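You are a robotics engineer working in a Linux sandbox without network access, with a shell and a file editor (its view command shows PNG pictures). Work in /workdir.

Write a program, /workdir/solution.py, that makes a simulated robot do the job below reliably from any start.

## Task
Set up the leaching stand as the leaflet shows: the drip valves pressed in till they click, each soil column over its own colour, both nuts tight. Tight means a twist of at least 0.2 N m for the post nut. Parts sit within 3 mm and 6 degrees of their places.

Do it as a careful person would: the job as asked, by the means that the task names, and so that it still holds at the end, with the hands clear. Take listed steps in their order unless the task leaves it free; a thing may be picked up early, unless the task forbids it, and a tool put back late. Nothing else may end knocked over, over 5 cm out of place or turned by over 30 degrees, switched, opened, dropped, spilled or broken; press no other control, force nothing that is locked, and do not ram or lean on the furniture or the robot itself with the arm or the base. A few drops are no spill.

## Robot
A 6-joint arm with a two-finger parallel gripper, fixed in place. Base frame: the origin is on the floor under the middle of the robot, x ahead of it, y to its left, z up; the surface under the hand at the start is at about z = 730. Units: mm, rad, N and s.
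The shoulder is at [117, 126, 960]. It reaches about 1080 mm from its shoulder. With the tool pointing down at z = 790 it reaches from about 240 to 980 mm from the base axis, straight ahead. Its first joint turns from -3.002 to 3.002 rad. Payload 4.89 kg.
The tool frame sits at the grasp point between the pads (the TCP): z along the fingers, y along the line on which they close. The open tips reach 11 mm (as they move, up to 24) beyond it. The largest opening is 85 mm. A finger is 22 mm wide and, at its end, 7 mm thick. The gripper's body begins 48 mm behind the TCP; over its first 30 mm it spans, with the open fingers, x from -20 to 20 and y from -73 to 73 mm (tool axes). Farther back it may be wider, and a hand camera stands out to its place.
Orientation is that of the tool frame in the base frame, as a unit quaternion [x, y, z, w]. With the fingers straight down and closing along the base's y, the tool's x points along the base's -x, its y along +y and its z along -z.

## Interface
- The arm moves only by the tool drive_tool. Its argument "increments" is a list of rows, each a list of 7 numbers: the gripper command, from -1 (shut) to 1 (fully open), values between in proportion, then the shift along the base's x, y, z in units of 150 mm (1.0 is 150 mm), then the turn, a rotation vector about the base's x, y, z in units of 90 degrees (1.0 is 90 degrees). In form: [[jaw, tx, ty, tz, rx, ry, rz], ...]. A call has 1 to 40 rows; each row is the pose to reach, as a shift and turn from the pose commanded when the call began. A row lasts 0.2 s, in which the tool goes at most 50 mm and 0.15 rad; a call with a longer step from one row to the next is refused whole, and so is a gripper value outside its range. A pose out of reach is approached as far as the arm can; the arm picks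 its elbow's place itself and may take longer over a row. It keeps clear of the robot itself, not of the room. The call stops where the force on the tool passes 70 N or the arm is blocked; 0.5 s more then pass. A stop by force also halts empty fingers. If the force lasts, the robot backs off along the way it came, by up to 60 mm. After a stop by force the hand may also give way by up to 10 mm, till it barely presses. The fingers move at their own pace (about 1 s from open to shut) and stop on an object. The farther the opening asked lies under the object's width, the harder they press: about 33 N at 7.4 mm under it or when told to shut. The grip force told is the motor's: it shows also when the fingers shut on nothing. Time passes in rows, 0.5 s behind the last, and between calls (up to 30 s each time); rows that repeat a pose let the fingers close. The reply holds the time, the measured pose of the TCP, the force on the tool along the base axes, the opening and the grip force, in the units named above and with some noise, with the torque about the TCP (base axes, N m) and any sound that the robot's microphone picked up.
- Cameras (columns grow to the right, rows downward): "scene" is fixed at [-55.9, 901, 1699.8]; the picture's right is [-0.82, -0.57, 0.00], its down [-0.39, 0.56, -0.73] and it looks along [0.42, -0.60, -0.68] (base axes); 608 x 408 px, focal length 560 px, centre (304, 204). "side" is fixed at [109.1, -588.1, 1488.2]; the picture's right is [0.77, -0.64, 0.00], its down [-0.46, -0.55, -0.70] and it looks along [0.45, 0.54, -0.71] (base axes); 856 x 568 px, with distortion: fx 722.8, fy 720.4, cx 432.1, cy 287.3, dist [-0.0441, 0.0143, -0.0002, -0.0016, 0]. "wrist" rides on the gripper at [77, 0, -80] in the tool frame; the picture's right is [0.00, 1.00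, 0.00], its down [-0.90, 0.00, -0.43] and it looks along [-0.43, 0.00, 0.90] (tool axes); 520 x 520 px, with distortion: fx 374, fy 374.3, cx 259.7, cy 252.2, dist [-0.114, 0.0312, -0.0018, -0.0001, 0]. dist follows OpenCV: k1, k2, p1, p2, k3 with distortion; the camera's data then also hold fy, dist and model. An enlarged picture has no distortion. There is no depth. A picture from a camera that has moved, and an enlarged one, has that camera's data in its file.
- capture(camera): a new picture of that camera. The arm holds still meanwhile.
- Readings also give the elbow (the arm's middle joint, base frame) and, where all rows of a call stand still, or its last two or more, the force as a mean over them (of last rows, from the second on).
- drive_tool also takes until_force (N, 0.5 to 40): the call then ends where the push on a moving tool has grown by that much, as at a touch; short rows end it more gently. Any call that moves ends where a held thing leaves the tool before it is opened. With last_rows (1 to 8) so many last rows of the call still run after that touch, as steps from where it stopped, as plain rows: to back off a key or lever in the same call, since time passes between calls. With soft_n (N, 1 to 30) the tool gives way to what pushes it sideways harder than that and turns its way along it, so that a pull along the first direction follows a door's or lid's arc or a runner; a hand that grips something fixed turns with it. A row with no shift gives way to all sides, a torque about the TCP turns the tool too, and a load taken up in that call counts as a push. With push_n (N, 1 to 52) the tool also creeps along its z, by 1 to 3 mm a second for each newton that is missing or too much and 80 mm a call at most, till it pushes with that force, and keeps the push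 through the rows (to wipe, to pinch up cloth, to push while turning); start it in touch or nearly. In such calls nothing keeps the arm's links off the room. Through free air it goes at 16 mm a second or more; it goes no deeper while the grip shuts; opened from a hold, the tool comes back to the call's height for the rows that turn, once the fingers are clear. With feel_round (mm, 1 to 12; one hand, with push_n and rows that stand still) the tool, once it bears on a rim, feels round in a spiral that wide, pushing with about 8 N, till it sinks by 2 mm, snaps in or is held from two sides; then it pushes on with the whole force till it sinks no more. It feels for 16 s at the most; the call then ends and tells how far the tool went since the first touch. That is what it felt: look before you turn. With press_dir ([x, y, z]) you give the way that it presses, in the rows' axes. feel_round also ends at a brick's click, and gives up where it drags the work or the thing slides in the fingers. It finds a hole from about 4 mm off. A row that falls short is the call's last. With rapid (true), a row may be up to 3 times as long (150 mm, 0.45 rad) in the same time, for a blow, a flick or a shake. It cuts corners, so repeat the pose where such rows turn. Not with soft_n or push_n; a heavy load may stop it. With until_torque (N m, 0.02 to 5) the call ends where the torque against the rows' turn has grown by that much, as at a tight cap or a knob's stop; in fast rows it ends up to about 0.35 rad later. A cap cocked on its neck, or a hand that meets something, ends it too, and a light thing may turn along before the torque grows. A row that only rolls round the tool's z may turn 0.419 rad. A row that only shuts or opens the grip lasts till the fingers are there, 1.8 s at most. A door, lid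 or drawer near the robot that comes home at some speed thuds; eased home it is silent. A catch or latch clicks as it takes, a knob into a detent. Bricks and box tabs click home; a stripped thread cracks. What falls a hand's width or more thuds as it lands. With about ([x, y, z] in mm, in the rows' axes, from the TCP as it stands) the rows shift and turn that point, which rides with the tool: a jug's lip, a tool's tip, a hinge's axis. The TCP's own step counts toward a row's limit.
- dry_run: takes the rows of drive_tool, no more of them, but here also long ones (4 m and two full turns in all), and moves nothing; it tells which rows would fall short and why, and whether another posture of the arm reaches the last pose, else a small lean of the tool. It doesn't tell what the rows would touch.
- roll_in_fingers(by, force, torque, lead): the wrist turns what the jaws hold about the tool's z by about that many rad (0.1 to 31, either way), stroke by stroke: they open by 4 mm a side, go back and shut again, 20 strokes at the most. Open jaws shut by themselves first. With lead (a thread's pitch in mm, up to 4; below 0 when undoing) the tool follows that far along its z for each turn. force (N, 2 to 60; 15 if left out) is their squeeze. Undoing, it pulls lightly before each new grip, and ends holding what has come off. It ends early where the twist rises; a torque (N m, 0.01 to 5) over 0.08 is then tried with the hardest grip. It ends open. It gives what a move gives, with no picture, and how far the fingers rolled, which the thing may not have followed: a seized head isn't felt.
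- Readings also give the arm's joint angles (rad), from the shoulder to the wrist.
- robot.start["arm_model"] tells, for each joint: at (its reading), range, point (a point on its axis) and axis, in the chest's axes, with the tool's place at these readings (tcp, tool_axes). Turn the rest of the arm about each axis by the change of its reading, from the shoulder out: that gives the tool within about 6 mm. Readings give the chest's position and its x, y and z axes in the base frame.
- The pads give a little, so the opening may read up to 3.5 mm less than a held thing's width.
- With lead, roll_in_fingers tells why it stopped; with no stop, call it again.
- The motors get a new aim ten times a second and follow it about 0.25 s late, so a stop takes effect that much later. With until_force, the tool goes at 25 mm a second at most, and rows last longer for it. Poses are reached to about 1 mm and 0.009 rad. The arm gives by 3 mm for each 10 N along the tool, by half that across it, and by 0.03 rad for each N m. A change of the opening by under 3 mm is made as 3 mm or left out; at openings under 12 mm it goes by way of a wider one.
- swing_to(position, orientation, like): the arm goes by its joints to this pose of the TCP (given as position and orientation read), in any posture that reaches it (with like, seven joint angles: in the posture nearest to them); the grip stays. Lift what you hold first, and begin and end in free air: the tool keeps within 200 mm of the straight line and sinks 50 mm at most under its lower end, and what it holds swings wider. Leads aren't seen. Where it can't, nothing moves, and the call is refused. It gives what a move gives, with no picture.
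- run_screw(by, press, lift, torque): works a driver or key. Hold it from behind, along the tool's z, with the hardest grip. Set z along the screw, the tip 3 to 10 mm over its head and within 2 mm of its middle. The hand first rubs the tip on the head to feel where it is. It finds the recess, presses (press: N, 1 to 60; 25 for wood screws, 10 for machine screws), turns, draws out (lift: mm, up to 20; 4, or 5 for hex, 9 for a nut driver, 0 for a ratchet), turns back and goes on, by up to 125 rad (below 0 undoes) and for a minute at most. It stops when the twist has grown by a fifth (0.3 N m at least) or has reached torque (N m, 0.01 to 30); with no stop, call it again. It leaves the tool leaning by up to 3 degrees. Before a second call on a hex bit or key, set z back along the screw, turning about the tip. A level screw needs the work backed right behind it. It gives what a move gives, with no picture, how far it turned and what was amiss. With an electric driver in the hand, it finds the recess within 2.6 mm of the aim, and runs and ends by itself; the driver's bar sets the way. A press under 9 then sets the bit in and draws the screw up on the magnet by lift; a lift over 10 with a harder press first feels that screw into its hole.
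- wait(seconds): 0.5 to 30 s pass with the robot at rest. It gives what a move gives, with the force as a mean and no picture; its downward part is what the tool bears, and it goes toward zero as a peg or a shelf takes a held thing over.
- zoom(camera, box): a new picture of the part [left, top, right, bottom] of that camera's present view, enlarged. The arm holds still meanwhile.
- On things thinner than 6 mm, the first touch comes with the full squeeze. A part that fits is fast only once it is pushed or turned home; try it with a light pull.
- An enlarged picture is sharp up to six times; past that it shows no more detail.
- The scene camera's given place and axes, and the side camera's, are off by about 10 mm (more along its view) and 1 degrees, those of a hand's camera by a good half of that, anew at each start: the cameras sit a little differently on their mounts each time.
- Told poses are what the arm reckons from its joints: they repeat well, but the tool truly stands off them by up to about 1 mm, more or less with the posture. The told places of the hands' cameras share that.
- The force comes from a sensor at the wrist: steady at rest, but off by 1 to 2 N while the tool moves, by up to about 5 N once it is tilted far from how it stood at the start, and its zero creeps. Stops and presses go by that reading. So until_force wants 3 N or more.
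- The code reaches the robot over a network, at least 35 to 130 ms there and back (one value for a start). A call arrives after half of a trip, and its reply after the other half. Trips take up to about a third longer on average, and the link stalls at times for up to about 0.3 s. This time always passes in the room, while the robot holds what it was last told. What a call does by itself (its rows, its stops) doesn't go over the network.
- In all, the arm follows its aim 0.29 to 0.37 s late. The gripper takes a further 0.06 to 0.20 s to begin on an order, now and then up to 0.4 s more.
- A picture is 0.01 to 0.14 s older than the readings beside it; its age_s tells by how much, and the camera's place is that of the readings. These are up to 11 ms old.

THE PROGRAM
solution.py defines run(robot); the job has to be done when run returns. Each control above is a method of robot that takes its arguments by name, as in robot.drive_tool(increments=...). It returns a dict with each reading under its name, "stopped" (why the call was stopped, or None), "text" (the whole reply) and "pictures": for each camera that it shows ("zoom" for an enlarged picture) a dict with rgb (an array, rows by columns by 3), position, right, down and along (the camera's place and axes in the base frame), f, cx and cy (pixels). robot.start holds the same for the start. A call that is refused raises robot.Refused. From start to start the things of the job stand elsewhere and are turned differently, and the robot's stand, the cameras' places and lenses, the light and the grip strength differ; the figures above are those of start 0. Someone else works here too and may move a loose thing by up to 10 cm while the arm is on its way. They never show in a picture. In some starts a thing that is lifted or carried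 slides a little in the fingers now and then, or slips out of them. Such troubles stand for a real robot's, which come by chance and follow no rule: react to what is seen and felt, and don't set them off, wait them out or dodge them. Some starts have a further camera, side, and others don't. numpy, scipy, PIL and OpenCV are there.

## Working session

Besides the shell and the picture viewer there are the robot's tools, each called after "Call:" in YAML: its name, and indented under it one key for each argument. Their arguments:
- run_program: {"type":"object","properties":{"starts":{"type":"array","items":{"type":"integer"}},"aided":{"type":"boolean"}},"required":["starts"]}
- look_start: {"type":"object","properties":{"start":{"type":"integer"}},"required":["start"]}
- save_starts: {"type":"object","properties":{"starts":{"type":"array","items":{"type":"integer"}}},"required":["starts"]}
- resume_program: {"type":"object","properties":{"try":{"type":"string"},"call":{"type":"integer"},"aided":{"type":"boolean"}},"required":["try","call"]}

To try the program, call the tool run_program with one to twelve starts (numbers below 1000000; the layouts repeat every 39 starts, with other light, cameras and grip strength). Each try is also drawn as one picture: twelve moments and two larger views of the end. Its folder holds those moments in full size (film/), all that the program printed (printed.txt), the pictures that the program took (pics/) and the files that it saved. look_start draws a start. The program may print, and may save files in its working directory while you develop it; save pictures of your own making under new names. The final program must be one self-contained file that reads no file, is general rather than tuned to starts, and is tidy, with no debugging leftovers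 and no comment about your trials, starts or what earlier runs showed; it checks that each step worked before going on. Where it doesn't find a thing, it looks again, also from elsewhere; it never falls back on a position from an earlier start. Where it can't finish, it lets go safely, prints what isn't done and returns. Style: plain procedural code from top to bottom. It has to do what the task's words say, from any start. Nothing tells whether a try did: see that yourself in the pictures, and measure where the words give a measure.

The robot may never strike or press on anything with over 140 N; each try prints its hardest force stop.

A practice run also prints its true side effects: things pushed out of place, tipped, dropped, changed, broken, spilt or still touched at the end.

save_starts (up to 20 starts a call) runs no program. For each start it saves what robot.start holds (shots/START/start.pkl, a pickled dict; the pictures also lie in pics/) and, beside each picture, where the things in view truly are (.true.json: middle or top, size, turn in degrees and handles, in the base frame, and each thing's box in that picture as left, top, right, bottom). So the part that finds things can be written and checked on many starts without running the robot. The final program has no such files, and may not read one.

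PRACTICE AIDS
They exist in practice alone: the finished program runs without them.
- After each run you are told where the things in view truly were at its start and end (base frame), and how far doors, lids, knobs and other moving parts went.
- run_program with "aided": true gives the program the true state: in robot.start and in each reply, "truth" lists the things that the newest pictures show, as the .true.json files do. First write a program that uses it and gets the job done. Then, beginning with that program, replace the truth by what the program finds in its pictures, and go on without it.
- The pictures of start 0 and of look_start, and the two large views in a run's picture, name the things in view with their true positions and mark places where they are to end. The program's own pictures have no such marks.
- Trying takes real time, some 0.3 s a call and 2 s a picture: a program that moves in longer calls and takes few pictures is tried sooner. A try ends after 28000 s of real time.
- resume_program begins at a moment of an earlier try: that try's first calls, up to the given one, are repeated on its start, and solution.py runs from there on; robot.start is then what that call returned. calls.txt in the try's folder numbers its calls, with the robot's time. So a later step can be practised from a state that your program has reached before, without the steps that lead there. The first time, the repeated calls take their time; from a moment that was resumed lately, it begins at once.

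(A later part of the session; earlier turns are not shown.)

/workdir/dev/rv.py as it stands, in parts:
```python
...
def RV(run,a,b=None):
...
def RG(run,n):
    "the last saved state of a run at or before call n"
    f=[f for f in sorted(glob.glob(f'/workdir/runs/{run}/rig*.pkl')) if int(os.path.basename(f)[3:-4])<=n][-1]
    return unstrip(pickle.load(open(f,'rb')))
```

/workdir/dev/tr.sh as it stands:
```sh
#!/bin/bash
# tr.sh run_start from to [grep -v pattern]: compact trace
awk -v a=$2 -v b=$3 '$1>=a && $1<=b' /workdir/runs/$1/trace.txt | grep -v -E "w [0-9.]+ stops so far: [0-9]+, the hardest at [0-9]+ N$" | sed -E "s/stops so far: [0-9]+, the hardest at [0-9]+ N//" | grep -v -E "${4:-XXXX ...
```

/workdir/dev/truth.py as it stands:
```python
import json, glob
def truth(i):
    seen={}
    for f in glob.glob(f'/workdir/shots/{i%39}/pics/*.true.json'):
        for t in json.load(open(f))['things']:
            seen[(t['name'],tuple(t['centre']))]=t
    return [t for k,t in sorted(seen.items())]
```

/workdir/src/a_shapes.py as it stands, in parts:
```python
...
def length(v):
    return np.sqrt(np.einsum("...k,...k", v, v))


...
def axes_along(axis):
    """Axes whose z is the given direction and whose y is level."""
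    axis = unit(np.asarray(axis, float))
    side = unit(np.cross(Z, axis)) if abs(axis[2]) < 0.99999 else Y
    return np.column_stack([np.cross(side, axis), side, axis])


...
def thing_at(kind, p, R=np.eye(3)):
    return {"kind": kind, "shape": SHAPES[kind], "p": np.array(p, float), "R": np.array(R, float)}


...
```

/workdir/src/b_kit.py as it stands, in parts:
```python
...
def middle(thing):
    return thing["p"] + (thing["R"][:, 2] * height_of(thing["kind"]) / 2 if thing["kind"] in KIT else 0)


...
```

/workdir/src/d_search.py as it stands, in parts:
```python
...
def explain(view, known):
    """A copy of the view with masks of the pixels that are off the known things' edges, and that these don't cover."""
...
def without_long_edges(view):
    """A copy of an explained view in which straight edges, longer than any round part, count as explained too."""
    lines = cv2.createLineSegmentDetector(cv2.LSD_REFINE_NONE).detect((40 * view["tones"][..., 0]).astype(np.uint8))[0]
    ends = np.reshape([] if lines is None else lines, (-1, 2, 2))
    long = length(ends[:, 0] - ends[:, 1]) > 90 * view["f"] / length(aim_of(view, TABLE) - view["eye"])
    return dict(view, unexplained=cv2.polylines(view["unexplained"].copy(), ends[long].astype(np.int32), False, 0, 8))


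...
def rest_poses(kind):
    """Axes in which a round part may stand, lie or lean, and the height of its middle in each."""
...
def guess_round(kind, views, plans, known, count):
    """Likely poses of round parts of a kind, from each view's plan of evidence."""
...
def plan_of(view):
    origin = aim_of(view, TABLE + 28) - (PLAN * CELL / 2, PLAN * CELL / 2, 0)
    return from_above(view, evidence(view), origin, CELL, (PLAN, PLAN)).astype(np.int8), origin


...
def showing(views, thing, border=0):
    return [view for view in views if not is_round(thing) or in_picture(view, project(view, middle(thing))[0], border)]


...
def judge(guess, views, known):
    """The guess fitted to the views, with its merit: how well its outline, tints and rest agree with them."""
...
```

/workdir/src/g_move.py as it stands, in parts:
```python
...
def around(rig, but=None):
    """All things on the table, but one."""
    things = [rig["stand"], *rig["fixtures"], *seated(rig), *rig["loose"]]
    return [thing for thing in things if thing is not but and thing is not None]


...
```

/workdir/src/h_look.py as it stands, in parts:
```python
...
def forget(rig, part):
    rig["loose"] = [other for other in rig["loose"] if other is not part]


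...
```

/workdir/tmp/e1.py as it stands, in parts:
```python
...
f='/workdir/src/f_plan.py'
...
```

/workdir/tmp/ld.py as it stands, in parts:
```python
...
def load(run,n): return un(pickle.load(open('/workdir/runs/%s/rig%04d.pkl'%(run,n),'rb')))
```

```bash
cd /workdir; cat src/d_search.py
```

```text
# ---------------------------------------------------------------- search for things in pictures

HUES = {"red": (36, 13, 0.3), "orange": (62, 9, 0.45), "yellow": (82, 10, 0.45),
        "green": (155, 35, 0.15), "blue": (246, 20, 0.3), "slate": (235, 45, 0.04)}
PLANES = [*range(8), *HUES, "sleeve", "dark"]
CELL, TILE, PLAN = 2.0, 18, 400
GROUNDS = ("stand", "holder mat", "rail mat")
ON_TABLE = (20, 20, 0.01, 1e-5, 1e-5, 0.2)


def tint_masks(view, tones):
    """Where the given tones of a view show each tint."""
    red, yellow = tones[..., 1] - view["white"][1], tones[..., 2] - view["white"][2]
    hue, strength = np.arctan2(yellow, red) / DEG % 360, np.hypot(red, yellow)
    masks = {tint: (np.abs(hue - mid) < play) & (strength > least) for tint, (mid, play, least) in HUES.items()}
    masks["sleeve"] = np.any([masks[colour] for colour in COLOURS], axis=0)
    masks["dark"] = (tones[..., 0] < view["white"][0] - 0.6) & (strength < 0.13)
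    return masks


def tint_shares(thing, views):
    """For each tint, how often the thing's coloured spots show it; under None, how often they show their own."""
    spots, tints = to_world(thing, thing["shape"]["spots"]), thing["shape"]["tints"]
    counts, total = dict.fromkeys([None, *PLANES[8:]], 0.0), 1e-6
    for view in views if tints else ():
        pixels = project(view, spots)[0]
        inside = in_picture(view, pixels)
        masks = tint_masks(view, sample(view["tones"], pixels))
        masks[None] = np.array([masks[tint][k] for k, tint in enumerate(tints)])
        counts = {tint: counts[tint] + masks[tint][inside].sum() for tint in counts}
        total += inside.sum()
    return {tint: count / total for tint, count in counts.items()}


def explain(view, known):
    """A copy of the view with masks of the pixels that are off the known things' edges, and that these don't cover."""
    unexplained, uncovered = np.ones((2, *view["rgb"].shape[:2]), np.uint8)
    for thing in list(known) + view["veils"]:
        points, tangents = outline(thing, view["eye"])
        strokes = project(view, np.stack([points - 2.5 * tangents, points + 2.5 * tangents], 1))[0]
        cv2.polylines(unexplained, strokes.clip(-9000, 9000).round().astype(np.int32), False, 0, 4)
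        pieces = [lattice(box, 400) for box in thing["shape"]["boxes"] if thing["kind"] not in GROUNDS]
        pieces += [np.vstack([circle(x, y, r, z, 6)[0] for z in ends]) for x, y, r, *ends in thing["shape"]["rods"]]
        for piece in pieces:
            hull = cv2.convexHull(project(view, to_world(thing, piece))[0].clip(-9000, 9000).astype(np.int32))
            cv2.fillConvexPoly(uncovered, hull, 0)
            if is_round(thing) or thing["kind"] in ("leaflet", "fingers"):
                cv2.fillConvexPoly(unexplained, hull, 0)
    return dict(view, unexplained=unexplained, uncovered=uncovered)


def without_long_edges(view):
    """A copy of an explained view in which straight edges, longer than any round part, count as explained too."""
    lines = cv2.createLineSegmentDetector(cv2.LSD_REFINE_NONE).detect((40 * view["tones"][..., 0]).astype(np.uint8))[0]
    ends = np.reshape([] if lines is None else lines, (-1, 2, 2))
    long = length(ends[:, 0] - ends[:, 1]) > 90 * view["f"] / length(aim_of(view, TABLE) - view["eye"])
    return dict(view, unexplained=cv2.polylines(view["unexplained"].copy(), ends[long].astype(np.int32), False, 0, 8))


def evidence(view):
    """Planes that speak for or against an edge in each of eight directions, and each tint, at each pixel.
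    They are silent where known things explain the picture."""
    tones = view["tones"]
    gx, gy = cv2.Sobel(tones, -1, 1, 0, scale=0.125), cv2.Sobel(tones, -1, 0, 1, scale=0.125)
    ones = np.ones(3, np.float32)
    along, aslant = (cv2.GaussianBlur(part @ ones, (0, 0), 1.6) for part in (gy * gy - gx * gx, -2 * gx * gy))
    power = np.hypot(along, aslant) + 1e-12
    clean = np.maximum(np.sqrt(power) - 0.6 * view["grain"], 0)
    strength = view["unexplained"] * clean / (clean + view["grain"])
    planes = [cv2.dilate(strength * np.maximum((along * cos + aslant * sin) / power, 0) ** 2, np.ones((5, 5)))
              for cos, sin, _ in circle(0, 0, 1, 0, np.pi / 8)[0][::2].tolist()]
    planes = [planes[k] - 0.5 * planes[k - 4] + 0.1 for k in range(8)]
    planes += [cv2.blur(mask.astype(np.float32), (3, 3)) for mask in tint_masks(view, tones).values()]
    weight = view["unexplained"] * np.where(view["uncovered"], 100, 35).astype(np.float32)
    return [(plane - 0.3) * weight for plane in planes]


def from_above(view, planes, corner, cell, size):
    """The planes laid onto a level grid that begins at the corner; its rows run along y, its columns along x."""
    lens = np.array([[view["f"], 0, view["centre"][0]], [0, view["f"], view["centre"][1]], [0, 0, 1]])
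    warp = lens @ view["axes"].T @ np.column_stack([cell * X, cell * Y, corner - view["eye"]])
    return np.array([cv2.warpPerspective(plane, warp, tuple(size), flags=cv2.WARP_INVERSE_MAP | cv2.INTER_LINEAR)
                     for plane in planes])


def ground_seen(views, z):
    """The corner of the area that the views look at, at height z, and its size."""
    aims = np.array([aim_of(view, z) for view in views])
    return aims.min(0) - (230, 230, 0), np.ptp(aims, axis=0)[:2] + 460


def direction_planes(steps):
    return np.round(np.arctan2(steps[..., 1], steps[..., 0]) / (np.pi / 8)).astype(int) % 8


def guess_flat(kind, views, rest, count):
    """Likely poses of a thing that rests at the given height, by the pattern of its main face."""
    shape = SHAPES[kind]
    lean = LEAFLET_LEAN if kind == "leaflet" else np.eye(3)
    points, tangents, spots = (shape[key] @ lean.T for key in ("points", "tangents", "spots"))
    face = spots[0, 2] if len(spots) else shape["boxes"][0, 2, 1]
    on_face = np.flatnonzero(np.abs(points[:, 2] - face) < 8)
    on_face = on_face[::max(1, len(on_face) // 90)]
    pivot = points[on_face].mean(0) * (1, 1, 0)
    points, tangents = np.vstack([points[on_face], spots]) - pivot, tangents[on_face]
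    cell = 3.0
    rim = int(length(points[:, :2]).max() / cell) + 2
    corner, extent = ground_seen(views, rest + face)
    columns, rows = (extent / cell).astype(int)
    total, seen = 0, 0.5
    for view in views:
        planes = evidence(view)
        aim = aim_of(view, rest + face)
        order = direction_planes(project(view, aim + circle(0, 0, 1, 0, np.pi / 8)[0][:8])[0] - project(view, aim)[0])
        layers = [planes[k] for k in order] + planes[8:] + [np.ones_like(planes[0])]
        plan = from_above(view, layers, corner - (rim * cell, rim * cell, 0), cell, (columns + 2 * rim, rows + 2 * rim))
        total, seen = total + plan[:-1], seen + plan[-1]
    fused = np.array([(plane + cv2.dilate(plane, np.ones((3, 3)))) / 2 for plane in total / seen]).astype(np.int16)
    guesses = []
    for yaw in np.arange(0, 180 if "bar" in kind else 360, 2.5) * DEG:
        turn = spin(yaw * Z)
        layers = [*direction_planes(tangents @ turn.T), *map(PLANES.index, shape["tints"])]
        score = np.zeros((rows, columns), np.int16)
        for layer, (u, v, _) in zip(layers, np.round(points @ turn.T / cell).astype(int) + rim):
            score += fused[layer, v:v + rows, u:u + columns]
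        for _ in range(2):
            v, u = np.unravel_index(score.argmax(), score.shape)
            guesses.append((score[v, u], corner + (u * cell, v * cell, -face) - turn @ pivot, turn @ lean))
            score[max(v - 15, 0):v + 15, max(u - 15, 0):u + 15] = -9999
    return best_guesses(kind, guesses, count, 0)


def best_guesses(kind, guesses, count, axis, known=()):
    """The best guesses that aren't inside known things, and differ in place or in the direction of the given axis."""
    kept = []
    for score, p, R in sorted(guesses, key=lambda guess: -guess[0]):
        thing = dict(thing_at(kind, p, R), score=score)
        near = [other for other in kept if length(middle(other) - middle(thing)) < 22]
        alike = any(other["R"][:, axis] @ R[:, axis] > 0.85 and abs(other["p"][2] - p[2]) < 6 for other in near)
        if len(near) < 4 and not alike and standoff(thing, neighbours(known, thing, 40), 0) > -5:
            kept.append(thing)
        if len(kept) == count:
            break
    return kept


@lru_cache(None)
def stencils(kind):
    """A round part's outline about its middle, as points and tangents, seen from 0 to 180 degrees off its axis."""
    part = thing_at(kind, -Z * height_of(kind) / 2)
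    outlines = [outline(part, spin(aspect * DEG * Y) @ Z * 380) for aspect in range(0, 181, 5)]
    return np.array([np.array(both)[:, np.linspace(0, len(both[0]) - 1, 48).astype(int)] for both in outlines])


@lru_cache(None)
def rest_poses(kind):
    """Axes in which a round part may stand, lie or lean, and the height of its middle in each."""
    tilts = {"cup": (48, 90), "nut": (25, 48, 90), "valve": (65, 90, 112), "vial": (68, 90), "column": (70, 90)}[kind]
    axes = [Z, -Z] + [spin(yaw * DEG * Z) @ spin(tilt * DEG * Y) @ Z for tilt in tilts
                      for yaw in range(0, 360, 12 if tilt == 90 and kind != "nut" else 24)]
    heights = [axis[2] * height_of(kind) / 2 - lowest(thing_at(kind, 0 * Z, axes_along(axis))) for axis in axes]
    return np.array(axes), np.array(heights)


def tile_scores(kind, view, plan, origin, centre):
    """The evidence for a round part in each of its rest poses, at each cell of the tile round the centre."""
    axes, heights = rest_poses(kind)
    towards = unit(view["eye"] - centre - 20 * Z + 0.01 * X)
    cosine = axes @ towards
    across = unit(towards - axes * cosine[:, None])
    frames = np.stack([across, np.cross(axes, across), axes], 1)
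    stencil = stencils(kind)[np.round(np.arccos(cosine.clip(-1, 1)) / (5 * DEG)).astype(int)]
    middles = (centre + np.outer(heights, Z))[:, None]
    points = stencil[:, 0] @ frames + middles
    layers = direction_planes(project(view, points + stencil[:, 1] @ frames)[0] - project(view, points)[0])
    shape = SHAPES[kind]
    points = np.hstack([points, (shape["spots"] - Z * height_of(kind) / 2) @ frames + middles])
    layers = np.hstack([layers, np.tile([*map(PLANES.index, shape["tints"])], (len(axes), 1)).astype(int)])
    rays = points - view["eye"]
    cells = (view["eye"] + rays * (origin[2] - view["eye"][2]) / rays[..., 2:] - origin) / CELL - TILE // 2
    cells = np.round(cells).astype(int).clip(0, PLAN - TILE)
    return sliding_window_view(plan, (TILE, TILE), (1, 2))[layers, cells[..., 1], cells[..., 0]].sum(1, dtype=np.int16)


def floors_near(known, place, reach):
    """Heights of the level tops, the table's included, on which something may rest near the place."""
    heights, covered = [], TABLE - 1
    for thing in known:
        if not is_round(thing) and tilt_of(thing["R"]) < 0.2:
            box = thing["shape"]["boxes"][0]
            outside = (np.abs(to_local(thing, place)) - box[:, 1])[:2].max()
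            top = thing["p"][2] + box[2, 1]
            heights += [top] * int(outside < reach)
            covered = max(covered, top - 1) if outside < -reach else covered
    return [height for height in heights + [TABLE] if height > covered]


def guess_round(kind, views, plans, known, count):
    """Likely poses of round parts of a kind, from each view's plan of evidence."""
    corner, extent = ground_seen(views, TABLE + 20)
    axes, heights = rest_poses(kind)
    telltale = sorted(set(map(PLANES.index, SHAPES[kind]["tints"]))) or list(range(8))
    guesses = []
    reach = 30 if kind == "column" else TILE
    centres = corner + [(x, y, 0) for x, y in product(*(np.arange(0, size, CELL * TILE) for size in extent))]
    in_view = [in_picture(view, project(view, centres)[0], 8) for view in views]
    for k, centre in enumerate(centres):
        sources, lively = [], 0
        for view, (plan, origin), shown in zip(views, plans, in_view):
            if shown[k]:
                u, v = ((centre - origin)[:2] / CELL).astype(int).clip(reach, PLAN - reach)
                sources.append((view, plan, origin))
                lively += (plan[telltale, v - reach:v + reach, u - reach:u + reach] > 20).sum() > 12 * len(telltale)
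        for floor in floors_near(known, centre, 24) if lively > 0.3 * len(sources) else ():
            centre[2] = floor
            scores = sum(tile_scores(kind, *source, centre) for source in sources) / (len(sources) + 0.7)
            for pose in np.argsort(-scores.max((1, 2)))[:4]:
                v, u = np.unravel_index(scores[pose].argmax(), (TILE, TILE))
                place = centre + ((u - TILE // 2) * CELL, (v - TILE // 2) * CELL, heights[pose])
                R = axes_along(axes[pose])
                if scores[pose, v, u] > 0:
                    guesses.append((scores[pose, v, u], place - axes[pose] * height_of(kind) / 2, R))
    return best_guesses(kind, guesses, count, 2, known)


def plan_of(view):
    origin = aim_of(view, TABLE + 28) - (PLAN * CELL / 2, PLAN * CELL / 2, 0)
    return from_above(view, evidence(view), origin, CELL, (PLAN, PLAN)).astype(np.int8), origin


def neighbours(known, thing, reach):
    return [other for other in known if other is not thing and distance_to(other, middle(thing)) < reach]


def showing(views, thing, border=0):
    return [view for view in views if not is_round(thing) or in_picture(view, project(view, middle(thing))[0], border)]


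def coverage(thing, views):
    """The share of the thing that two pictures show; what only one shows counts by half."""
    points = to_world(thing, thing["shape"]["points"])
    return np.mean(np.minimum(sum(in_picture(view, project(view, points)[0]) / 2 for view in views), 1))


def standoff(part, known, floor=TABLE):
    """The least distance of a part from the table and other things; below zero where it would be inside them."""
    points = to_world(part, np.vstack([skin(part["kind"]), Z * height_of(part["kind"]) / 2]))
    return min([points[:, 2].min() - floor] + [distance_to(other, points).min() for other in known])


def judge(guess, views, known):
    """The guess fitted to the views, with its merit: how well its outline, tints and rest agree with them."""
    views = showing(views, guess)
    if guess["kind"] not in KIT:
        thing = fit(guess, views, known, (9, 5, 3, 1.5), ON_TABLE)
        return dict(thing, merit=thing["support"] * coverage(thing, views))
    others = neighbours(known, guess, 70 if is_round(guess) else 170)
    thing = fit(guess, views, others, (6, 3.5) if is_round(guess) else (9, 5), (20, 20, 0.05, 0.002, 0.002, 0.5))
    thing = fit(thing, views, others, (2.5, 1.5) if tilt_of(guess["R"]) < 0.05 and is_round(guess) else (5, 3, 1.5))
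    if is_round(thing) and tilt_of(thing["R"]) < 6 * DEG:
        thing = fit(dict(thing, R=np.eye(3)), views, others, (2.5, 1.5), (5, 5, 5, 1e-4, 1e-4, 1e-4))
    shares = tint_shares(thing, views)
    if thing["kind"] == "column":
        thing["colour"] = max(COLOURS, key=shares.get)
    expected = 0.15 if thing["kind"] == "valve" and abs(thing["R"][2, 2]) > 0.9 else 0.6
    tinted = min(1.0, 0.2 + shares[None] / expected) if thing["shape"]["tints"] else 1.0
    resting = np.clip(1.3 - abs(standoff(thing, others)) / 6, 0.3, 1)
    likely = 0.3 if length(thing["p"][:2]) > 1150 else 0.75 if thing["R"][2, 2] < -0.8 else 1.0
    return dict(thing, merit=thing["support"] * tinted * resting * likely * coverage(thing, views))


def accept(guesses, views, known, wanted, least):
    """Fits the guesses and gives the best ones that have a place of their own, as many of each kind as wanted."""
    taken = []
    for thing in sorted((judge(guess, views, known) for guess in guesses), key=lambda thing: -thing["merit"]):
        room = sum(other["kind"] == thing["kind"] for other in taken) < wanted[thing["kind"]]
        apart = all(length(middle(thing) - middle(other)) > 13 for other in taken) and standoff(thing, taken, 0) > -5
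        if room and apart and thing["merit"] > least:
            taken.append(thing)
    return taken


def find_bars(views, known, wanted, least):
    views = [explain(view, known) for view in views]
    rests = (12,) if least > 0.4 else (0, 25, 45, 70, 105)
    guesses = [guess for kind in wanted for rest in rests for guess in guess_flat(kind, views, TABLE + rest, 4)]
    return accept(guesses, views, known, wanted, least)


def socket_guesses(views, known, wanted):
    """Poses of the wanted parts in those sockets of the holder mat that are in view and not known to be taken."""
    guesses = [thing_at(kind, to_world(mat, (x, y, z))) for mat in known if mat["kind"] == "holder mat"
               for kind, x, z in SOCKETS if kind in wanted for y in STATIONS]
    return [guess for guess in guesses if showing(views, guess) and standoff(guess, neighbours(known, guess, 40)) > -5]


def find_rounds(views, known, wanted, least):
    views = [without_long_edges(explain(view, known)) for view in views]
    plans, spare = [plan_of(view) for view in views], 16 if least > 0.35 else 40
    guesses = [guess for kind in wanted for guess in guess_round(kind, views, plans, known, spare + 3 * wanted[kind])]
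    return accept(guesses + socket_guesses(views, known, wanted), views, known, wanted, least)


def find_parts(views, known, wanted, lowest_merit):
    """Searches the views for so many parts of each kind: the plain ones first, then the rest in what these leave."""
    found, bars, rounds = [], ("valve bar", "guide bar"), ("column", "valve", "cup", "nut", "vial")
    for kinds, least in ((bars, 0.5), (rounds[:3], 0.42), (bars, 0.35), (rounds, 0.38), (rounds, 0.3), (rounds, 0.2)):
        short = {kind: wanted.get(kind, 0) - sum(part["kind"] == kind for part in found) for kind in kinds}
        short = {kind: count for kind, count in short.items() if count > 0}
        if short and least >= lowest_merit:
            found += (find_bars if kinds is bars else find_rounds)(views, known + found, short, least)
    return found
```

```bash
cd /workdir; dev/tr.sh 036_start29 833 894 | cut -c1-170; echo; dev/tr.sh 036_start68 790 1100 | cut -c1-170 | head -70; cd dev; C=3 S=0.8 M=0 python rv.py 036_start29 834-850 036_start107 885-904
```

```text
833 fit stand d [0 .1 0] rot [0 0 0] s0.44
833 relocate_stand -> [4]
833 fit_one nut
839 confirm <nut [575.5 -327.3 740.6] ax[-18 -20 96] m0.38 s0.38>
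839 pick nut {c0.1 p[573.5 -329.5 762.] tilt0 o44}
846 pick -> True
850 load d [.3 0 .3] rot -.0 s0.36 
850 insert {c0.2 p[857.4 95.5 909.9] tilt15 o40}
855 load d [.3 0 .2] rot -.0 s0.39 
860 . [858. 96. 917.7] F [.8 1.4 -.2] w 26.4 stop
862 . [858. 96.1 917.7] F [.8 1.1 -.2] w 26.4 stop
862 lower short 10.8 [858.3 96.1 906.9]
863 . [852.9 86.5 913.] F [.7 2.2 6.8] w 26.1 the tool went since the first touch: [-5.0, -9.6, -4.7]
864 . [852.1 84.7 910.7] F [.8 .9 -.4] w 25.5 stop
866 . [852.4 84.8 910.7] F [.9 1.2 -.3] w 25.5 stop
866 lower short 3.8 [852.9 86.5 906.9]
867 load d [.4 0 .3] rot .0 s0.36 
867 insert -> False
868 relocate_stand 
881 fit stand d [-.1 -.3 0] rot [0 0 0] s0.45
881 relocate_stand -> [4]
882 search_near [620.5 37.1 968.9]
883 . [558.5 -32.4 1052.6] F [.5 .6 -.6] w 85.2 heard: thud, thud, thud
894 missing {'nut': 1} cpu 4
894 fit_one nut

790 fit stand d [-.2 0 0] rot [0 0 0] s0.46
790 relocate_stand -> [4]
790 fit_one nut
797 confirm <nut [732.4 -193.4 746.6] ax[0 0 100] m0.64 s0.64>
797 pick nut {c0.3 p[735. -193.4 766.1] tilt0 o44}
805 . [734.6 -192.8 773.4] F [.3 .5 .6] w 45.2 stop
807 . [733.9 -192.4 773.4] F [.6 -.3 1.4] w 45.2 stop
807 lower short 7.3 [735. -193.4 766.1]
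810 search_near [732.4 -193.4 739.1]
823 confirm LOST <cup [780.6 -170.2 757.4] ax[0 0 100] m0.66 s0.66>
823 new <cup [722.9 -141.4 758.2] ax[48 -73 48] m0.69 s0.69 T[.1 .4 -.2]>
823 missing {} cpu 5
823 pick -> False
823 fit_one nut
830 confirm <nut [732.5 -193.4 746.5] ax[0 0 100] m0.66 s0.66>
830 pick nut {c0.7 p[732.5 -193.4 766.] tilt0 o44}
840 pick -> True
844 load d [0 0 -.3] rot 1.0 s0.75 
844 insert {c0.2 p[858.6 92.9 907.2] tilt1 o40}
849 load d [-.1 0 0] rot .0 s0.74 
852 . [857.8 93.2 908.9] F [.9 1. .6] w 26.9 stop
854 . [857.8 93.2 908.9] F [-.1 .7 .5] w 26.9 stop
854 lower short 4.8 [858.4 93. 904.1]
855 load d [.2 0 0] rot .6 s0.71 
855 insert -> True
858 finish_seat nut -130.0
858 tighten_nut -130.0 False
866 . [857.6 93.5 906.3] F [.5 .2 -.5] w 40.5 fingers rolled: 18.326 | strokes: 7
867 . [858.3 93.2 905.] F [.1 .2 -.3] w 40.5 fingers rolled: 15.708 | strokes: 6
868 . [858.8 93.2 905.4] F [0 .4 -.7] w 39.3 fingers rolled: 3.979 | strokes: 4 | stopped: the twist at the wrist rose to the torque asked for
868 tighten_nut -> True
876 seat nut -130.0 [-.2 -.2 .5] tilt .7 s0.68 
876 fit_one nut
883 confirm LOST <nut [699.1 88.2 742.4] ax[-38 92 4] m0.21 s0.21>
883 search_near [702. 81.3 742.1]
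895 new <column [656.8 215.3 739.9] ax[42 91 0] m0.50 s0.54 T[.2 -1.3 2.1]>
895 missing {'nut': 1} cpu 4
895 fit_one nut
901 seat nut 130.0 EMPTY
901 survey 
1021 new <nut [574.2 -326.8 740.7] ax[29 -40 87] m0.37 s0.37>
1021 missing {} cpu 22
1021 fit_one nut
1028 confirm <nut [574.5 -326.3 742.4] ax[-2 -44 90] m0.33 s0.34>
1028 pick nut {c0.2 p[574.2 -333.1 763.] tilt10 o44}
1031 fit nut d [.6 -.6 0] rot [0 0 -.5] s0.30
1036 search_near [574.7 -323. 735.6]
1049 new <nut [570.9 -326.9 739.8] ax[23 -35 91] m0.36 s0.36>
1049 missing {} cpu 1
1049 pick -> False
1049 fit_one nut
1056 confirm <nut [572.6 -326.3 740.6] ax[22 -35 91] m0.36 s0.36>
1056 pick nut {c0.6 p[570.4 -328.2 760.7] tilt11 o44}
1063 pick -> True
1067 load d [-.6 0 -.6] rot .0 s0.31 
1067 insert {c0.7 p[602.6 10.1 906.4] tilt15 o40}
1072 load d [-.2 0 .9] rot -3.0 s0.30 
1077 . [603.1 9.5 915.3] F [-.8 .3 .4] w 28.1 stop
1079 . [602.9 9.5 915.3] F [-.8 .7 .1] w 28.1 stop
1079 lower short 10.5 [603.2 9.9 904.8]
1080 . [598.4 6.4 909.3] F [-1.9 .3 7.5] w 26.0 the tool went since the first touch: [-4.5, -3.0, -6.0] | stopped in row 3: it sank and bears again, or is held from two s
1081 . [598.3 6.4 909.3] F [-.8 .4 .7] w 26.0 stop
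1083 . [598.3 6.4 909.3] F [-1. .3 .2] w 26.0 stop
1083 lower short 4.5 [598.4 6.4 904.8]
1084 load d [.8 0 1.1] rot -.0 s0.26 
1084 insert -> True
1085 . [598.3 6.4 909.3] F [-.8 .3 .2] w 29.6 heard: thud, thud, thud
1087 finish_seat nut 130.0
1087 tighten_nut 130.0 False
1092 . [612. 9.9 906.2] F [0 .5 -.4] w 12.8 fingers rolled: 4.154 | strokes: 6 | stopped: it turns too hard, or the strokes slip, at about .16 N m
```

View /workdir/pics/m.png

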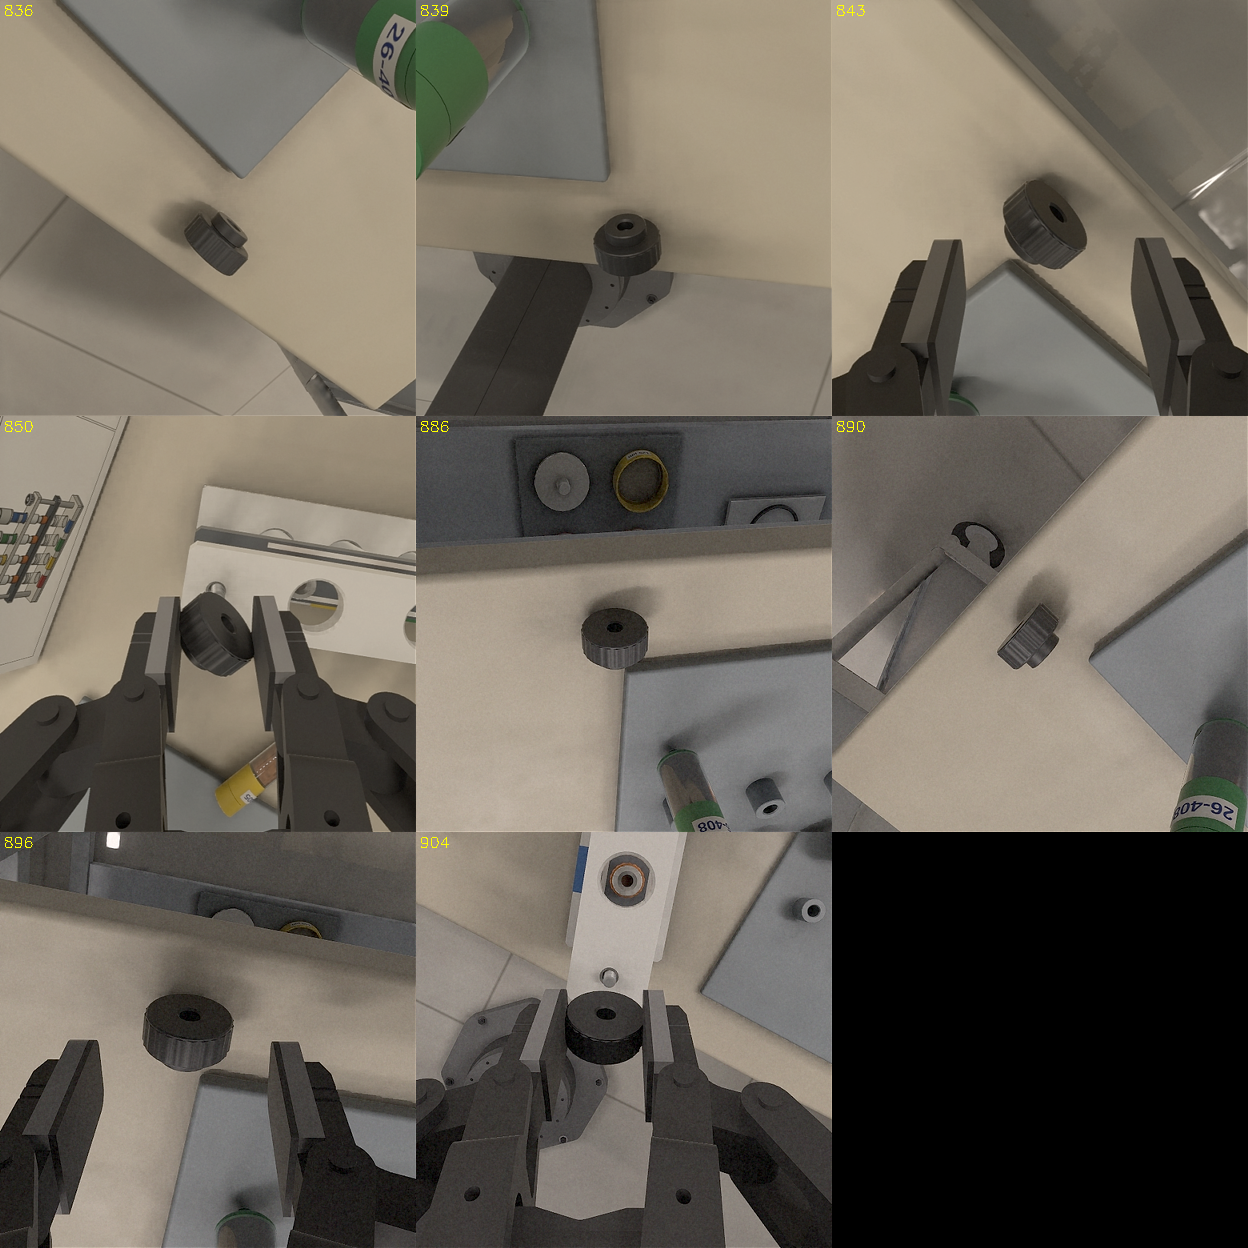

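```bash
cd /workdir/dev; head -20 lib.py; cat > t_nut.py <<'E'
from rv import *
import time
np.set_printoptions(precision=2,suppress=True,linewidth=200)
for run,a,b in (('036_start29',834,839),('036_start107',885,890),('036_start68',1022,1028)):
    V=RV(run,a,b); rig=V[0]['rig']
    nut=min([p for p in rig['loose'] if p['kind']=='nut'],key=lambda p:p['p'][0]); forget(rig,nut)
    axes,heights=rest_poses('nut'); t=time.time()
    F=[judge(thing_at('nut',middle(nut)-a*7.5,axes_along(a)),V,around(rig)) for a in axes]
    print(run,len(V),len(axes),time.time()-t)
    for k in np.argsort([-f['merit'] for f in F])[:6]: print('  ',axes[k],middle(F[k]),F[k]['R'][:,2],'%.2f %.2f'%(F[k]['merit'],F[k]['support']))
    best=max(F,key=lambda f:f['merit'])
    W=RV(run,32,115); r=RG(run,120); known=[x for x in around(r) if x['kind']!='nut']
    j=judge(best,W,known); print(' survey',len(showing(W,best)),middle(j),j['R'][:,2],j['merit'],j['support'])
    views=[without_long_edges(explain(v,known)) for v in W]; plans=[plan_of(v) for v in views]
    G=guess_round('nut',views,plans,known,46)
    for i,g in enumerate(G):
        if length(middle(g)-middle(best))<25: j=judge(g,W,known); print('   guess',i,g['score'],middle(g),g['R'][:,2],'->',j['R'][:,2],j['merit'])
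    print([int(g['score']) for g in G[::5]])
E
python t_nut.py; cat ../src/c_fit.py
```

```text
import glob,pickle,sys,time,os
sys.path.insert(0,'/workdir/dev')
from truth import truth
exec(compile(''.join(open(f).read() for f in sorted(glob.glob('/workdir/src/*.py'))),'/workdir/dev/all.py','exec'))
open('/workdir/dev/all.py','w').write(''.join(open(f).read() for f in sorted(glob.glob('/workdir/src/*.py'))))
np.set_printoptions(precision=2,suppress=True,linewidth=170)
def overlay(view,things,s=1,others=(),g=0.7,crop=None,size=480):
    im=(255*(view['rgb'][:,:,::-1]/255.)**g).astype(np.uint8)
    o=np.zeros(2)
    if crop is not None:
        c,d=project(view,crop[0]); h=crop[1]*view['f']/d; s=size/(2*h); o=c-h
        im=cv2.warpAffine(im,np.array([[s,0,-o[0]*s],[0,s,-o[1]*s]]),(size,size),flags=cv2.INTER_CUBIC)
    else:
        im=cv2.warpAffine(im,np.array([[s,0,0],[0,s,0.]]),(int(im.shape[1]*s),int(im.shape[0]*s)),flags=cv2.INTER_CUBIC)
    for t in things:
        P,_=outline(t,view['eye'],[x for x in others if x is not t]+view['veils'])
        for u in (project(view,P)[0]-o)*s:
            if abs(u).max()<5000: cv2.circle(im,(int(u[0]*16),int(u[1]*16)),12,(255,0,255),-1,cv2.LINE_AA,4)
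    return im
def tile(ims,cols,out='/workdir/pics/m.png'):
036_start29 2 47 1.0347990989685059
   [-0.98 -0.21  0.  ] [ 578.22 -327.95  743.52] [-1.   -0.    0.07] 0.58 0.58
   [-0.98  0.21  0.  ] [ 578.26 -327.94  743.58] [-1.   -0.    0.06] 0.58 0.58
   [0.23 0.71 0.67] [ 573.2  -329.04  742.41] [0.74 0.39 0.54] 0.40 0.40
   [-0.34 -0.25  0.91] [ 574.81 -326.97  739.87] [-0.15 -0.26  0.95] 0.39 0.39
   [0.5  0.55 0.67] [ 573.17 -329.04  742.42] [0.75 0.38 0.54] 0.39 0.39
   [-0.41 -0.09  0.91] [ 575.28 -327.12  740.35] [-0.18 -0.25  0.95] 0.37 0.37
 survey 4 [ 578.84 -327.9   741.43] [-1.   -0.05  0.06] 0.5289357447197433 0.5630450916934846
   guess 2 2934.0425531914893 [ 578.7  -328.48  740.39] [-0.41  0.09  0.91] -> [-0.23  0.    0.97] 0.339889280443316
   guess 3 2889.1489361702124 [ 574.7  -326.48  740.39] [ 0.13 -0.4   0.91] -> [ 0.3  -0.22  0.93] 0.21901287361360763
   guess 4 2672.127659574468 [ 578.7  -328.48  748.38] [-0.41 -0.09  0.91] -> [-0.15 -0.23  0.96] 0.3032216045323381
   guess 5 2646.1702127659573 [ 578.7  -326.48  745.49] [-0. -0. -1.] -> [-0.27 -0.06 -0.96] 0.22138689738868184
[3820, 2646, 1936, 1828, 1788, 1724, 1689, 1655, 1624, 1603]
036_start107 2 47 0.7394008636474609
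   [1. 0. 0.] [ 572.49 -328.39  744.04] [1.   0.07 0.04] 0.39 0.39
   [0.13 0.4  0.91] [ 575.06 -330.02  741.41] [-0.18  0.51  0.84] 0.36 0.36
   [0.91 0.41 0.  ] [ 574.7  -327.67  742.2 ] [0.99 0.11 0.1 ] 0.36 0.36
   [-0.04  0.42  0.91] [ 575.17 -329.94  741.37] [-0.21  0.49  0.84] 0.36 0.36
   [ 0.39 -0.17  0.91] [ 576.91 -327.15  739.91] [ 0.17 -0.19  0.97] 0.35 0.35
   [0.23 0.71 0.67] [ 574.76 -330.7   741.28] [-0.12  0.59  0.8 ] 0.35 0.35
 survey 4 [ 572.04 -328.13  743.61] [ 1.    0.03 -0.06] 0.35490312850813055 0.35490312850813055
   guess 2 2749.787234042553 [ 577.17 -327.86  740.39] [-0.41  0.09  0.91] -> [-0.2  -0.07  0.98] 0.28091042539803035
[3675, 1663, 1534, 1464, 1404, 1335, 1312, 1301, 1281, 1241]
036_start68 2 47 0.746258020401001
   [-0.98  0.21  0.  ] [ 577.39 -327.38  744.44] [-1.    0.01  0.07] 0.55 0.55
   [1. 0. 0.] [ 573.71 -327.76  743.91] [0.99 0.09 0.1 ] 0.46 0.46
   [-0.73 -0.15  0.67] [ 576.61 -328.32  742.01] [-0.6   0.24  0.76] 0.41 0.41
   [-0.6   0.44  0.67] [ 576.72 -328.39  741.93] [-0.61  0.25  0.75] 0.41 0.41
   [-0.73  0.15  0.67] [ 576.51 -328.35  742.03] [-0.59  0.24  0.77] 0.41 0.41
   [-0.21  0.37  0.91] [ 575.05 -328.33  741.32] [-0.24  0.14  0.96] 0.40 0.40
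 survey 4 [ 578.5  -327.58  742.2 ] [-1.   -0.06  0.06] 0.5175457900441109 0.5175457900441109
   guess 2 2828.936170212766 [ 577.91 -327.32  740.39] [-0.41 -0.09  0.91] -> [ 0.04 -0.25  0.97] 0.20985134870102287
[3764, 1877, 1787, 1581, 1517, 1442, 1418, 1406, 1371, 1355]
# ---------------------------------------------------------------- outlines and their fit to pictures

def crossings(shape, starts, rays, grow):
    """How far along rays, given in the shape's axes, they enter and leave each piece; one that misses leaves first."""
    start, ray = starts[:, None, :], rays[:, None, :] + 1e-7
    rods, boxes = shape["rods"], shape["boxes"]
    off = start[..., :2] - rods[:, :2]
    a = (ray[..., :2] ** 2).sum(-1)
    b = (off * ray[..., :2]).sum(-1)
    root = np.sqrt(np.maximum(b * b - a * ((off ** 2).sum(-1) - (rods[:, 2] + grow) ** 2), 0))
    bottom = (rods[:, 3] - grow - start[..., 2]) / ray[..., 2]
    top = (rods[:, 4] + grow - start[..., 2]) / ray[..., 2]
    enter = np.maximum((-b - root) / a, np.minimum(bottom, top))
    leave = np.minimum((-b + root) / a, np.maximum(bottom, top))
    if not len(boxes):
        return enter, leave
    low, high = (boxes[..., 0] - grow - start) / ray, (boxes[..., 1] + grow - start) / ray
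    return np.hstack([enter, np.minimum(low, high).max(-1)]), np.hstack([leave, np.maximum(low, high).min(-1)])


def blocked(shape, points, eye, grow):
    """Which points, given in the shape's axes, the shape hides from the eye."""
    enter, leave = crossings(shape, points, eye - points, grow)
    return (np.maximum(enter, 0) < np.minimum(leave, 1)).any(1)


def outline(thing, eye, others=()):
    """Points and tangents of the edges of a thing that can be seen from the eye."""
    shape, near = thing["shape"], to_local(thing, eye)
    flanks = shape["flanks"]
    towards = near[:2] - flanks[:, :2]
    angle = np.arctan2(towards[:, 1], towards[:, 0])
    angle += flanks[:, 4] * np.arccos(np.minimum(1, flanks[:, 3] / np.maximum(length(towards), 1e-6)))
    sides = flanks[:, :3] + flanks[:, 3:4] * np.column_stack([np.cos(angle), np.sin(angle), 0 * angle])
    points = np.vstack([shape["points"], sides])
    tangents = np.vstack([shape["tangents"], np.tile(Z, (len(sides), 1))])
    seen = ~blocked(shape, points + np.outer(np.arange(len(points)) < shape["sunk"], 4 * Z), near, -0.12)
    points, tangents = to_world(thing, points[seen]), tangents[seen] @ thing["R"].T
    for other in others:
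        seen = ~blocked(other["shape"], to_local(other, points), to_local(other, eye), other.get("veil", 0.6))
        points, tangents = points[seen], tangents[seen]
    return points, tangents


def project(view, points):
    """Pixels and depths of points."""
    local = (points - view["eye"]) @ view["axes"]
    depth = np.maximum(local[..., 2], 1.0)
    return local[..., :2] * (view["f"] / depth)[..., None] + view["centre"], depth


def in_picture(view, pixels, border=3):
    height, width = view["rgb"].shape[:2]
    return ((pixels >= border) & (pixels <= (width - 1 - border, height - 1 - border))).all(-1)


def aim_of(view, z):
    """The point at height z that the middle of the picture shows."""
    ray = view["axes"] @ np.r_[np.array(view["rgb"].shape[1::-1]) / 2 - view["centre"], view["f"]]
    return view["eye"] + ray * (z - view["eye"][2]) / ray[2]


def sample(image, pixels):
    pixels = np.asarray(pixels, np.float32)
    flat = pixels.reshape(len(pixels), -1, 2)
    values = cv2.remap(image, flat, None, cv2.INTER_LINEAR, borderMode=cv2.BORDER_REPLICATE)
    return values.reshape(pixels.shape[:-1] + image.shape[2:])


def mount_camera(view, error):
    """Sets the view's true place from the told one and the mount's error (shift and turn, camera axes)."""
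    view["eye"] = view["told_eye"] + view["told_axes"] @ error[:3]
    view["axes"] = view["told_axes"] @ spin(error[3:])


def make_view(picture, error):
    """A picture with its camera; its tones are log brightness, red against green and yellow against blue."""
    u, _, vt = np.linalg.svd(np.column_stack([picture["right"], picture["down"], picture["along"]]))
    view = {"rgb": picture["rgb"], "f": picture["f"], "centre": np.array([picture["cx"], picture["cy"]]),
            "told_eye": np.array(picture["position"], float), "told_axes": u @ vt, "veils": []}
    mount_camera(view, error)
    logs = np.log(cv2.GaussianBlur(view["rgb"].astype(np.float32), (0, 0), 0.8) + 14)
    view["tones"] = logs @ np.array([[0.33, 0.8, 0.5], [0.34, -0.8, 0.5], [0.33, 0, -1.0]], np.float32)
    steps = length(view["tones"][::4, 2:] - view["tones"][::4, :-2]) / 2
    view["grain"] = max(0.002, float(np.median(steps)))
    return view


def edges_near(view, points, tangents, reach):
    """Scans the picture across an outline, so many mm to either side. Gives the scanned points, the direction
    in space that is across the outline, and the offsets (mm) and strengths (0 to 1) of the edges met."""
    pixels, depth = project(view, points)
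    along = project(view, points + tangents)[0] - pixels
    scale = view["f"] / depth
    weight = np.minimum(length(along) / scale, 1)
    keep = in_picture(view, pixels) & (weight > 0.1)
    if "unexplained" in view and keep.any():
        keep &= sample(view["unexplained"], pixels) > 0
    if keep.sum() < 4:
        return None
    points, pixels, along, scale, weight = points[keep], pixels[keep], unit(along[keep]), scale[keep], weight[keep]
    normal = along[:, ::-1] * (1, -1)
    stride = max(1.0, reach * np.median(scale) / 16)
    half = int(reach * np.median(scale) / stride) + 3
    line = pixels[:, None] + (np.arange(-half, half + 1) * stride)[:, None] * normal[:, None]
    spread = max(1.2, 0.4 * np.median(scale))
    lanes = [sample(view["tones"], line + k * spread * along[:, None]) for k in (-1, 0, 1)]
    profile = sum(lanes) / 3
    across = length(profile[:, 2:] - profile[:, :-2]) / 2
    lengthwise = length(lanes[2] - lanes[0])[:, 2:-2] / (2 * spread) * stride
    before, here, after = across[:, :-2], across[:, 1:-1], across[:, 2:]
    clean = np.maximum(here - 1.5 * np.maximum(lengthwise - view["grain"], 0) - 0.8 * view["grain"], 0)
    strength = ((here > before) & (here >= after)) * clean / (clean + 2 * view["grain"])
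    fine = np.clip(0.5 * (before - after) / np.minimum(before - 2 * here + after, -1e-9), -0.5, 0.5)
    offsets = (np.arange(2 - half, half - 1) + fine) * (stride / scale)[:, None]
    slope = (pixels - view["centre"]) / view["f"]
    direction = np.column_stack([normal, -(normal * slope).sum(1)]) @ view["axes"].T
    return {"points": points, "direction": direction, "offsets": offsets, "strength": strength,
            "weight": weight, "pixel": 1 / scale}


def scan(thing, views, others, reach):
    """The edges near the thing's outline, for each view that shows it."""
    found = []
    for view in views:
        edges = edges_near(view, *outline(thing, view["eye"], list(others) + view["veils"]), reach)
        if edges is not None:
            found.append((view, edges))
    return found


def match(edges, shifts, tolerance):
    """For each outline point, once moved across by so much: its best edge's offset, and how well that agrees."""
    width = np.hypot(tolerance, 0.7 * edges["pixel"])[:, None]
    merit = edges["strength"] * np.exp(-0.5 * ((edges["offsets"] - shifts[:, None]) / width) ** 2)
    rows, best = np.arange(len(merit)), merit.argmax(1)
    return edges["offsets"][rows, best], merit[rows, best]


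def solve_step(scans, slopes, reach, stiffness, strayed):
    """The change of the unknowns that best lays the outlines on edges; slopes tell how each moves the points."""
    change = np.zeros(len(stiffness))
    for tolerance in reach * np.array([0.6, 0.45, 0.33, 0.25, 0.18]):
        normal, pull = np.diag(stiffness), -stiffness * strayed
        for (_, edges), slope in zip(scans, slopes):
            offset, merit = match(edges, slope @ change, tolerance)
            weight = merit * edges["weight"] / (0.3 + edges["pixel"] ** 2 + tolerance ** 2)
            normal = normal + slope.T @ (slope * weight[:, None])
            pull = pull + slope.T @ (weight * offset)
        change = np.linalg.solve(normal, pull)
    return change


def rigid_slopes(edges, pivot, axes):
    direction = edges["direction"]
    return np.hstack([direction @ axes, np.cross(edges["points"] - pivot, direction) @ axes])


def in_sight(thing, view, others):
    """The share of the thing's outline in a picture that isn't hidden."""
    shown = [in_picture(view, project(view, outline(thing, view["eye"], veils)[0])[0]).sum()
             for veils in (list(others) + view["veils"], ())]
    return shown[0] / max(shown[1], 1)


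def support(thing, views, others=()):
    """How much of the thing's outline lies on edges, from 0 to 1. What is hidden counts a little against it."""
    got = 0.0
    total = 4 + 0.2 * sum(in_picture(view, project(view, outline(thing, view["eye"])[0])[0]).sum() for view in views)
    for _, edges in scan(thing, views, others, 1.0):
        got += match(edges, 0 * edges["weight"], 0.4)[1] @ edges["weight"]
        total += 0.8 * edges["weight"].sum()
    return got / total


def fit(thing, views, others=(), reaches=(5, 3, 1.5), play=(20, 20, 20, 0.5, 0.5, 0.5), axes=np.eye(3), pivot=None):
    """A copy of the thing, moved onto the edges in the views. Play is how far it may well be off:
    shifts along, then turns about, the given axes."""
    pivot = middle(thing) if pivot is None else pivot
    strayed = np.zeros(6)
    for reach in reaches:
        scans = scan(thing, views, others, reach)
        slopes = [rigid_slopes(edges, pivot, axes) for _, edges in scans]
        change = solve_step(scans, slopes, reach, 1 / np.square(play), strayed)
        strayed += change
        thing = moved(thing, axes @ change[:3], axes @ change[3:], pivot)
        pivot = pivot + axes @ change[:3]
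    return dict(thing, support=support(thing, views, others))


def calibrate(stand, error, views):
    """Fits the stand and the error of the camera's mount together, from first guesses of both."""
    stand, error = dict(stand), error.copy()
    play = np.array([30, 30, 0.01, 1e-4, 1e-4, 0.3, 6, 6, 6, 0.012, 0.012, 0.012])
    for reach in (18, 14, 10, 7, 4, 2.5, 1.5, 1.2):
        scans = scan(stand, views, (), reach)
        slopes = [np.hstack([rigid_slopes(edges, stand["p"], np.eye(3)),
                             -rigid_slopes(edges, view["eye"], view["axes"])]) for view, edges in scans]
        change = solve_step(scans, slopes, reach, 1 / play ** 2, np.r_[np.zeros(6), error])
        stand["p"], stand["R"] = stand["p"] + change[:3], spin(change[5] * Z) @ stand["R"]
        error += change[6:]
        for view in views:
            mount_camera(view, error)
    stand["support"] = support(stand, views)
    return stand, error
```

```bash
cd /workdir/dev; C=3 S=0.8 M=0 python rv.py 036_start34 139-152 173 178-185; python - <<'E'
import pickle
d=pickle.load(open('/workdir/runs/036_start34/v0173.pkl','rb'))
T=d['truth']; T=T['things'] if isinstance(T,dict) else T
for t in T:
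    if 'vial' in t['name']: print(t)
E
```

```text
{'name': 'collecting vial', 'centre': [697.0, 122.0, 770.0], 'size': [30.0, 30.0, 55.0], 'yaw': 110.0, 'tilt': 28, 'foot_top_z': [736.0, 804.0]}
{'name': 'collecting vial', 'centre': [650.0, 340.0, 765.0], 'size': [30.0, 30.0, 55.0], 'yaw': -133.0, 'tilt': 0, 'foot_top_z': [738.0, 793.0]}
{'name': 'collecting vial', 'centre': [655.0, 402.0, 765.0], 'size': [30.0, 30.0, 55.0], 'yaw': 125.0, 'tilt': 0, 'foot_top_z': [738.0, 793.0]}
{'name': 'collecting vial', 'centre': [700.0, 131.0, 866.0], 'size': [30.0, 30.0, 55.0], 'yaw': 34.0, 'tilt': 1, 'foot_top_z': [838.0, 894.0]}
```

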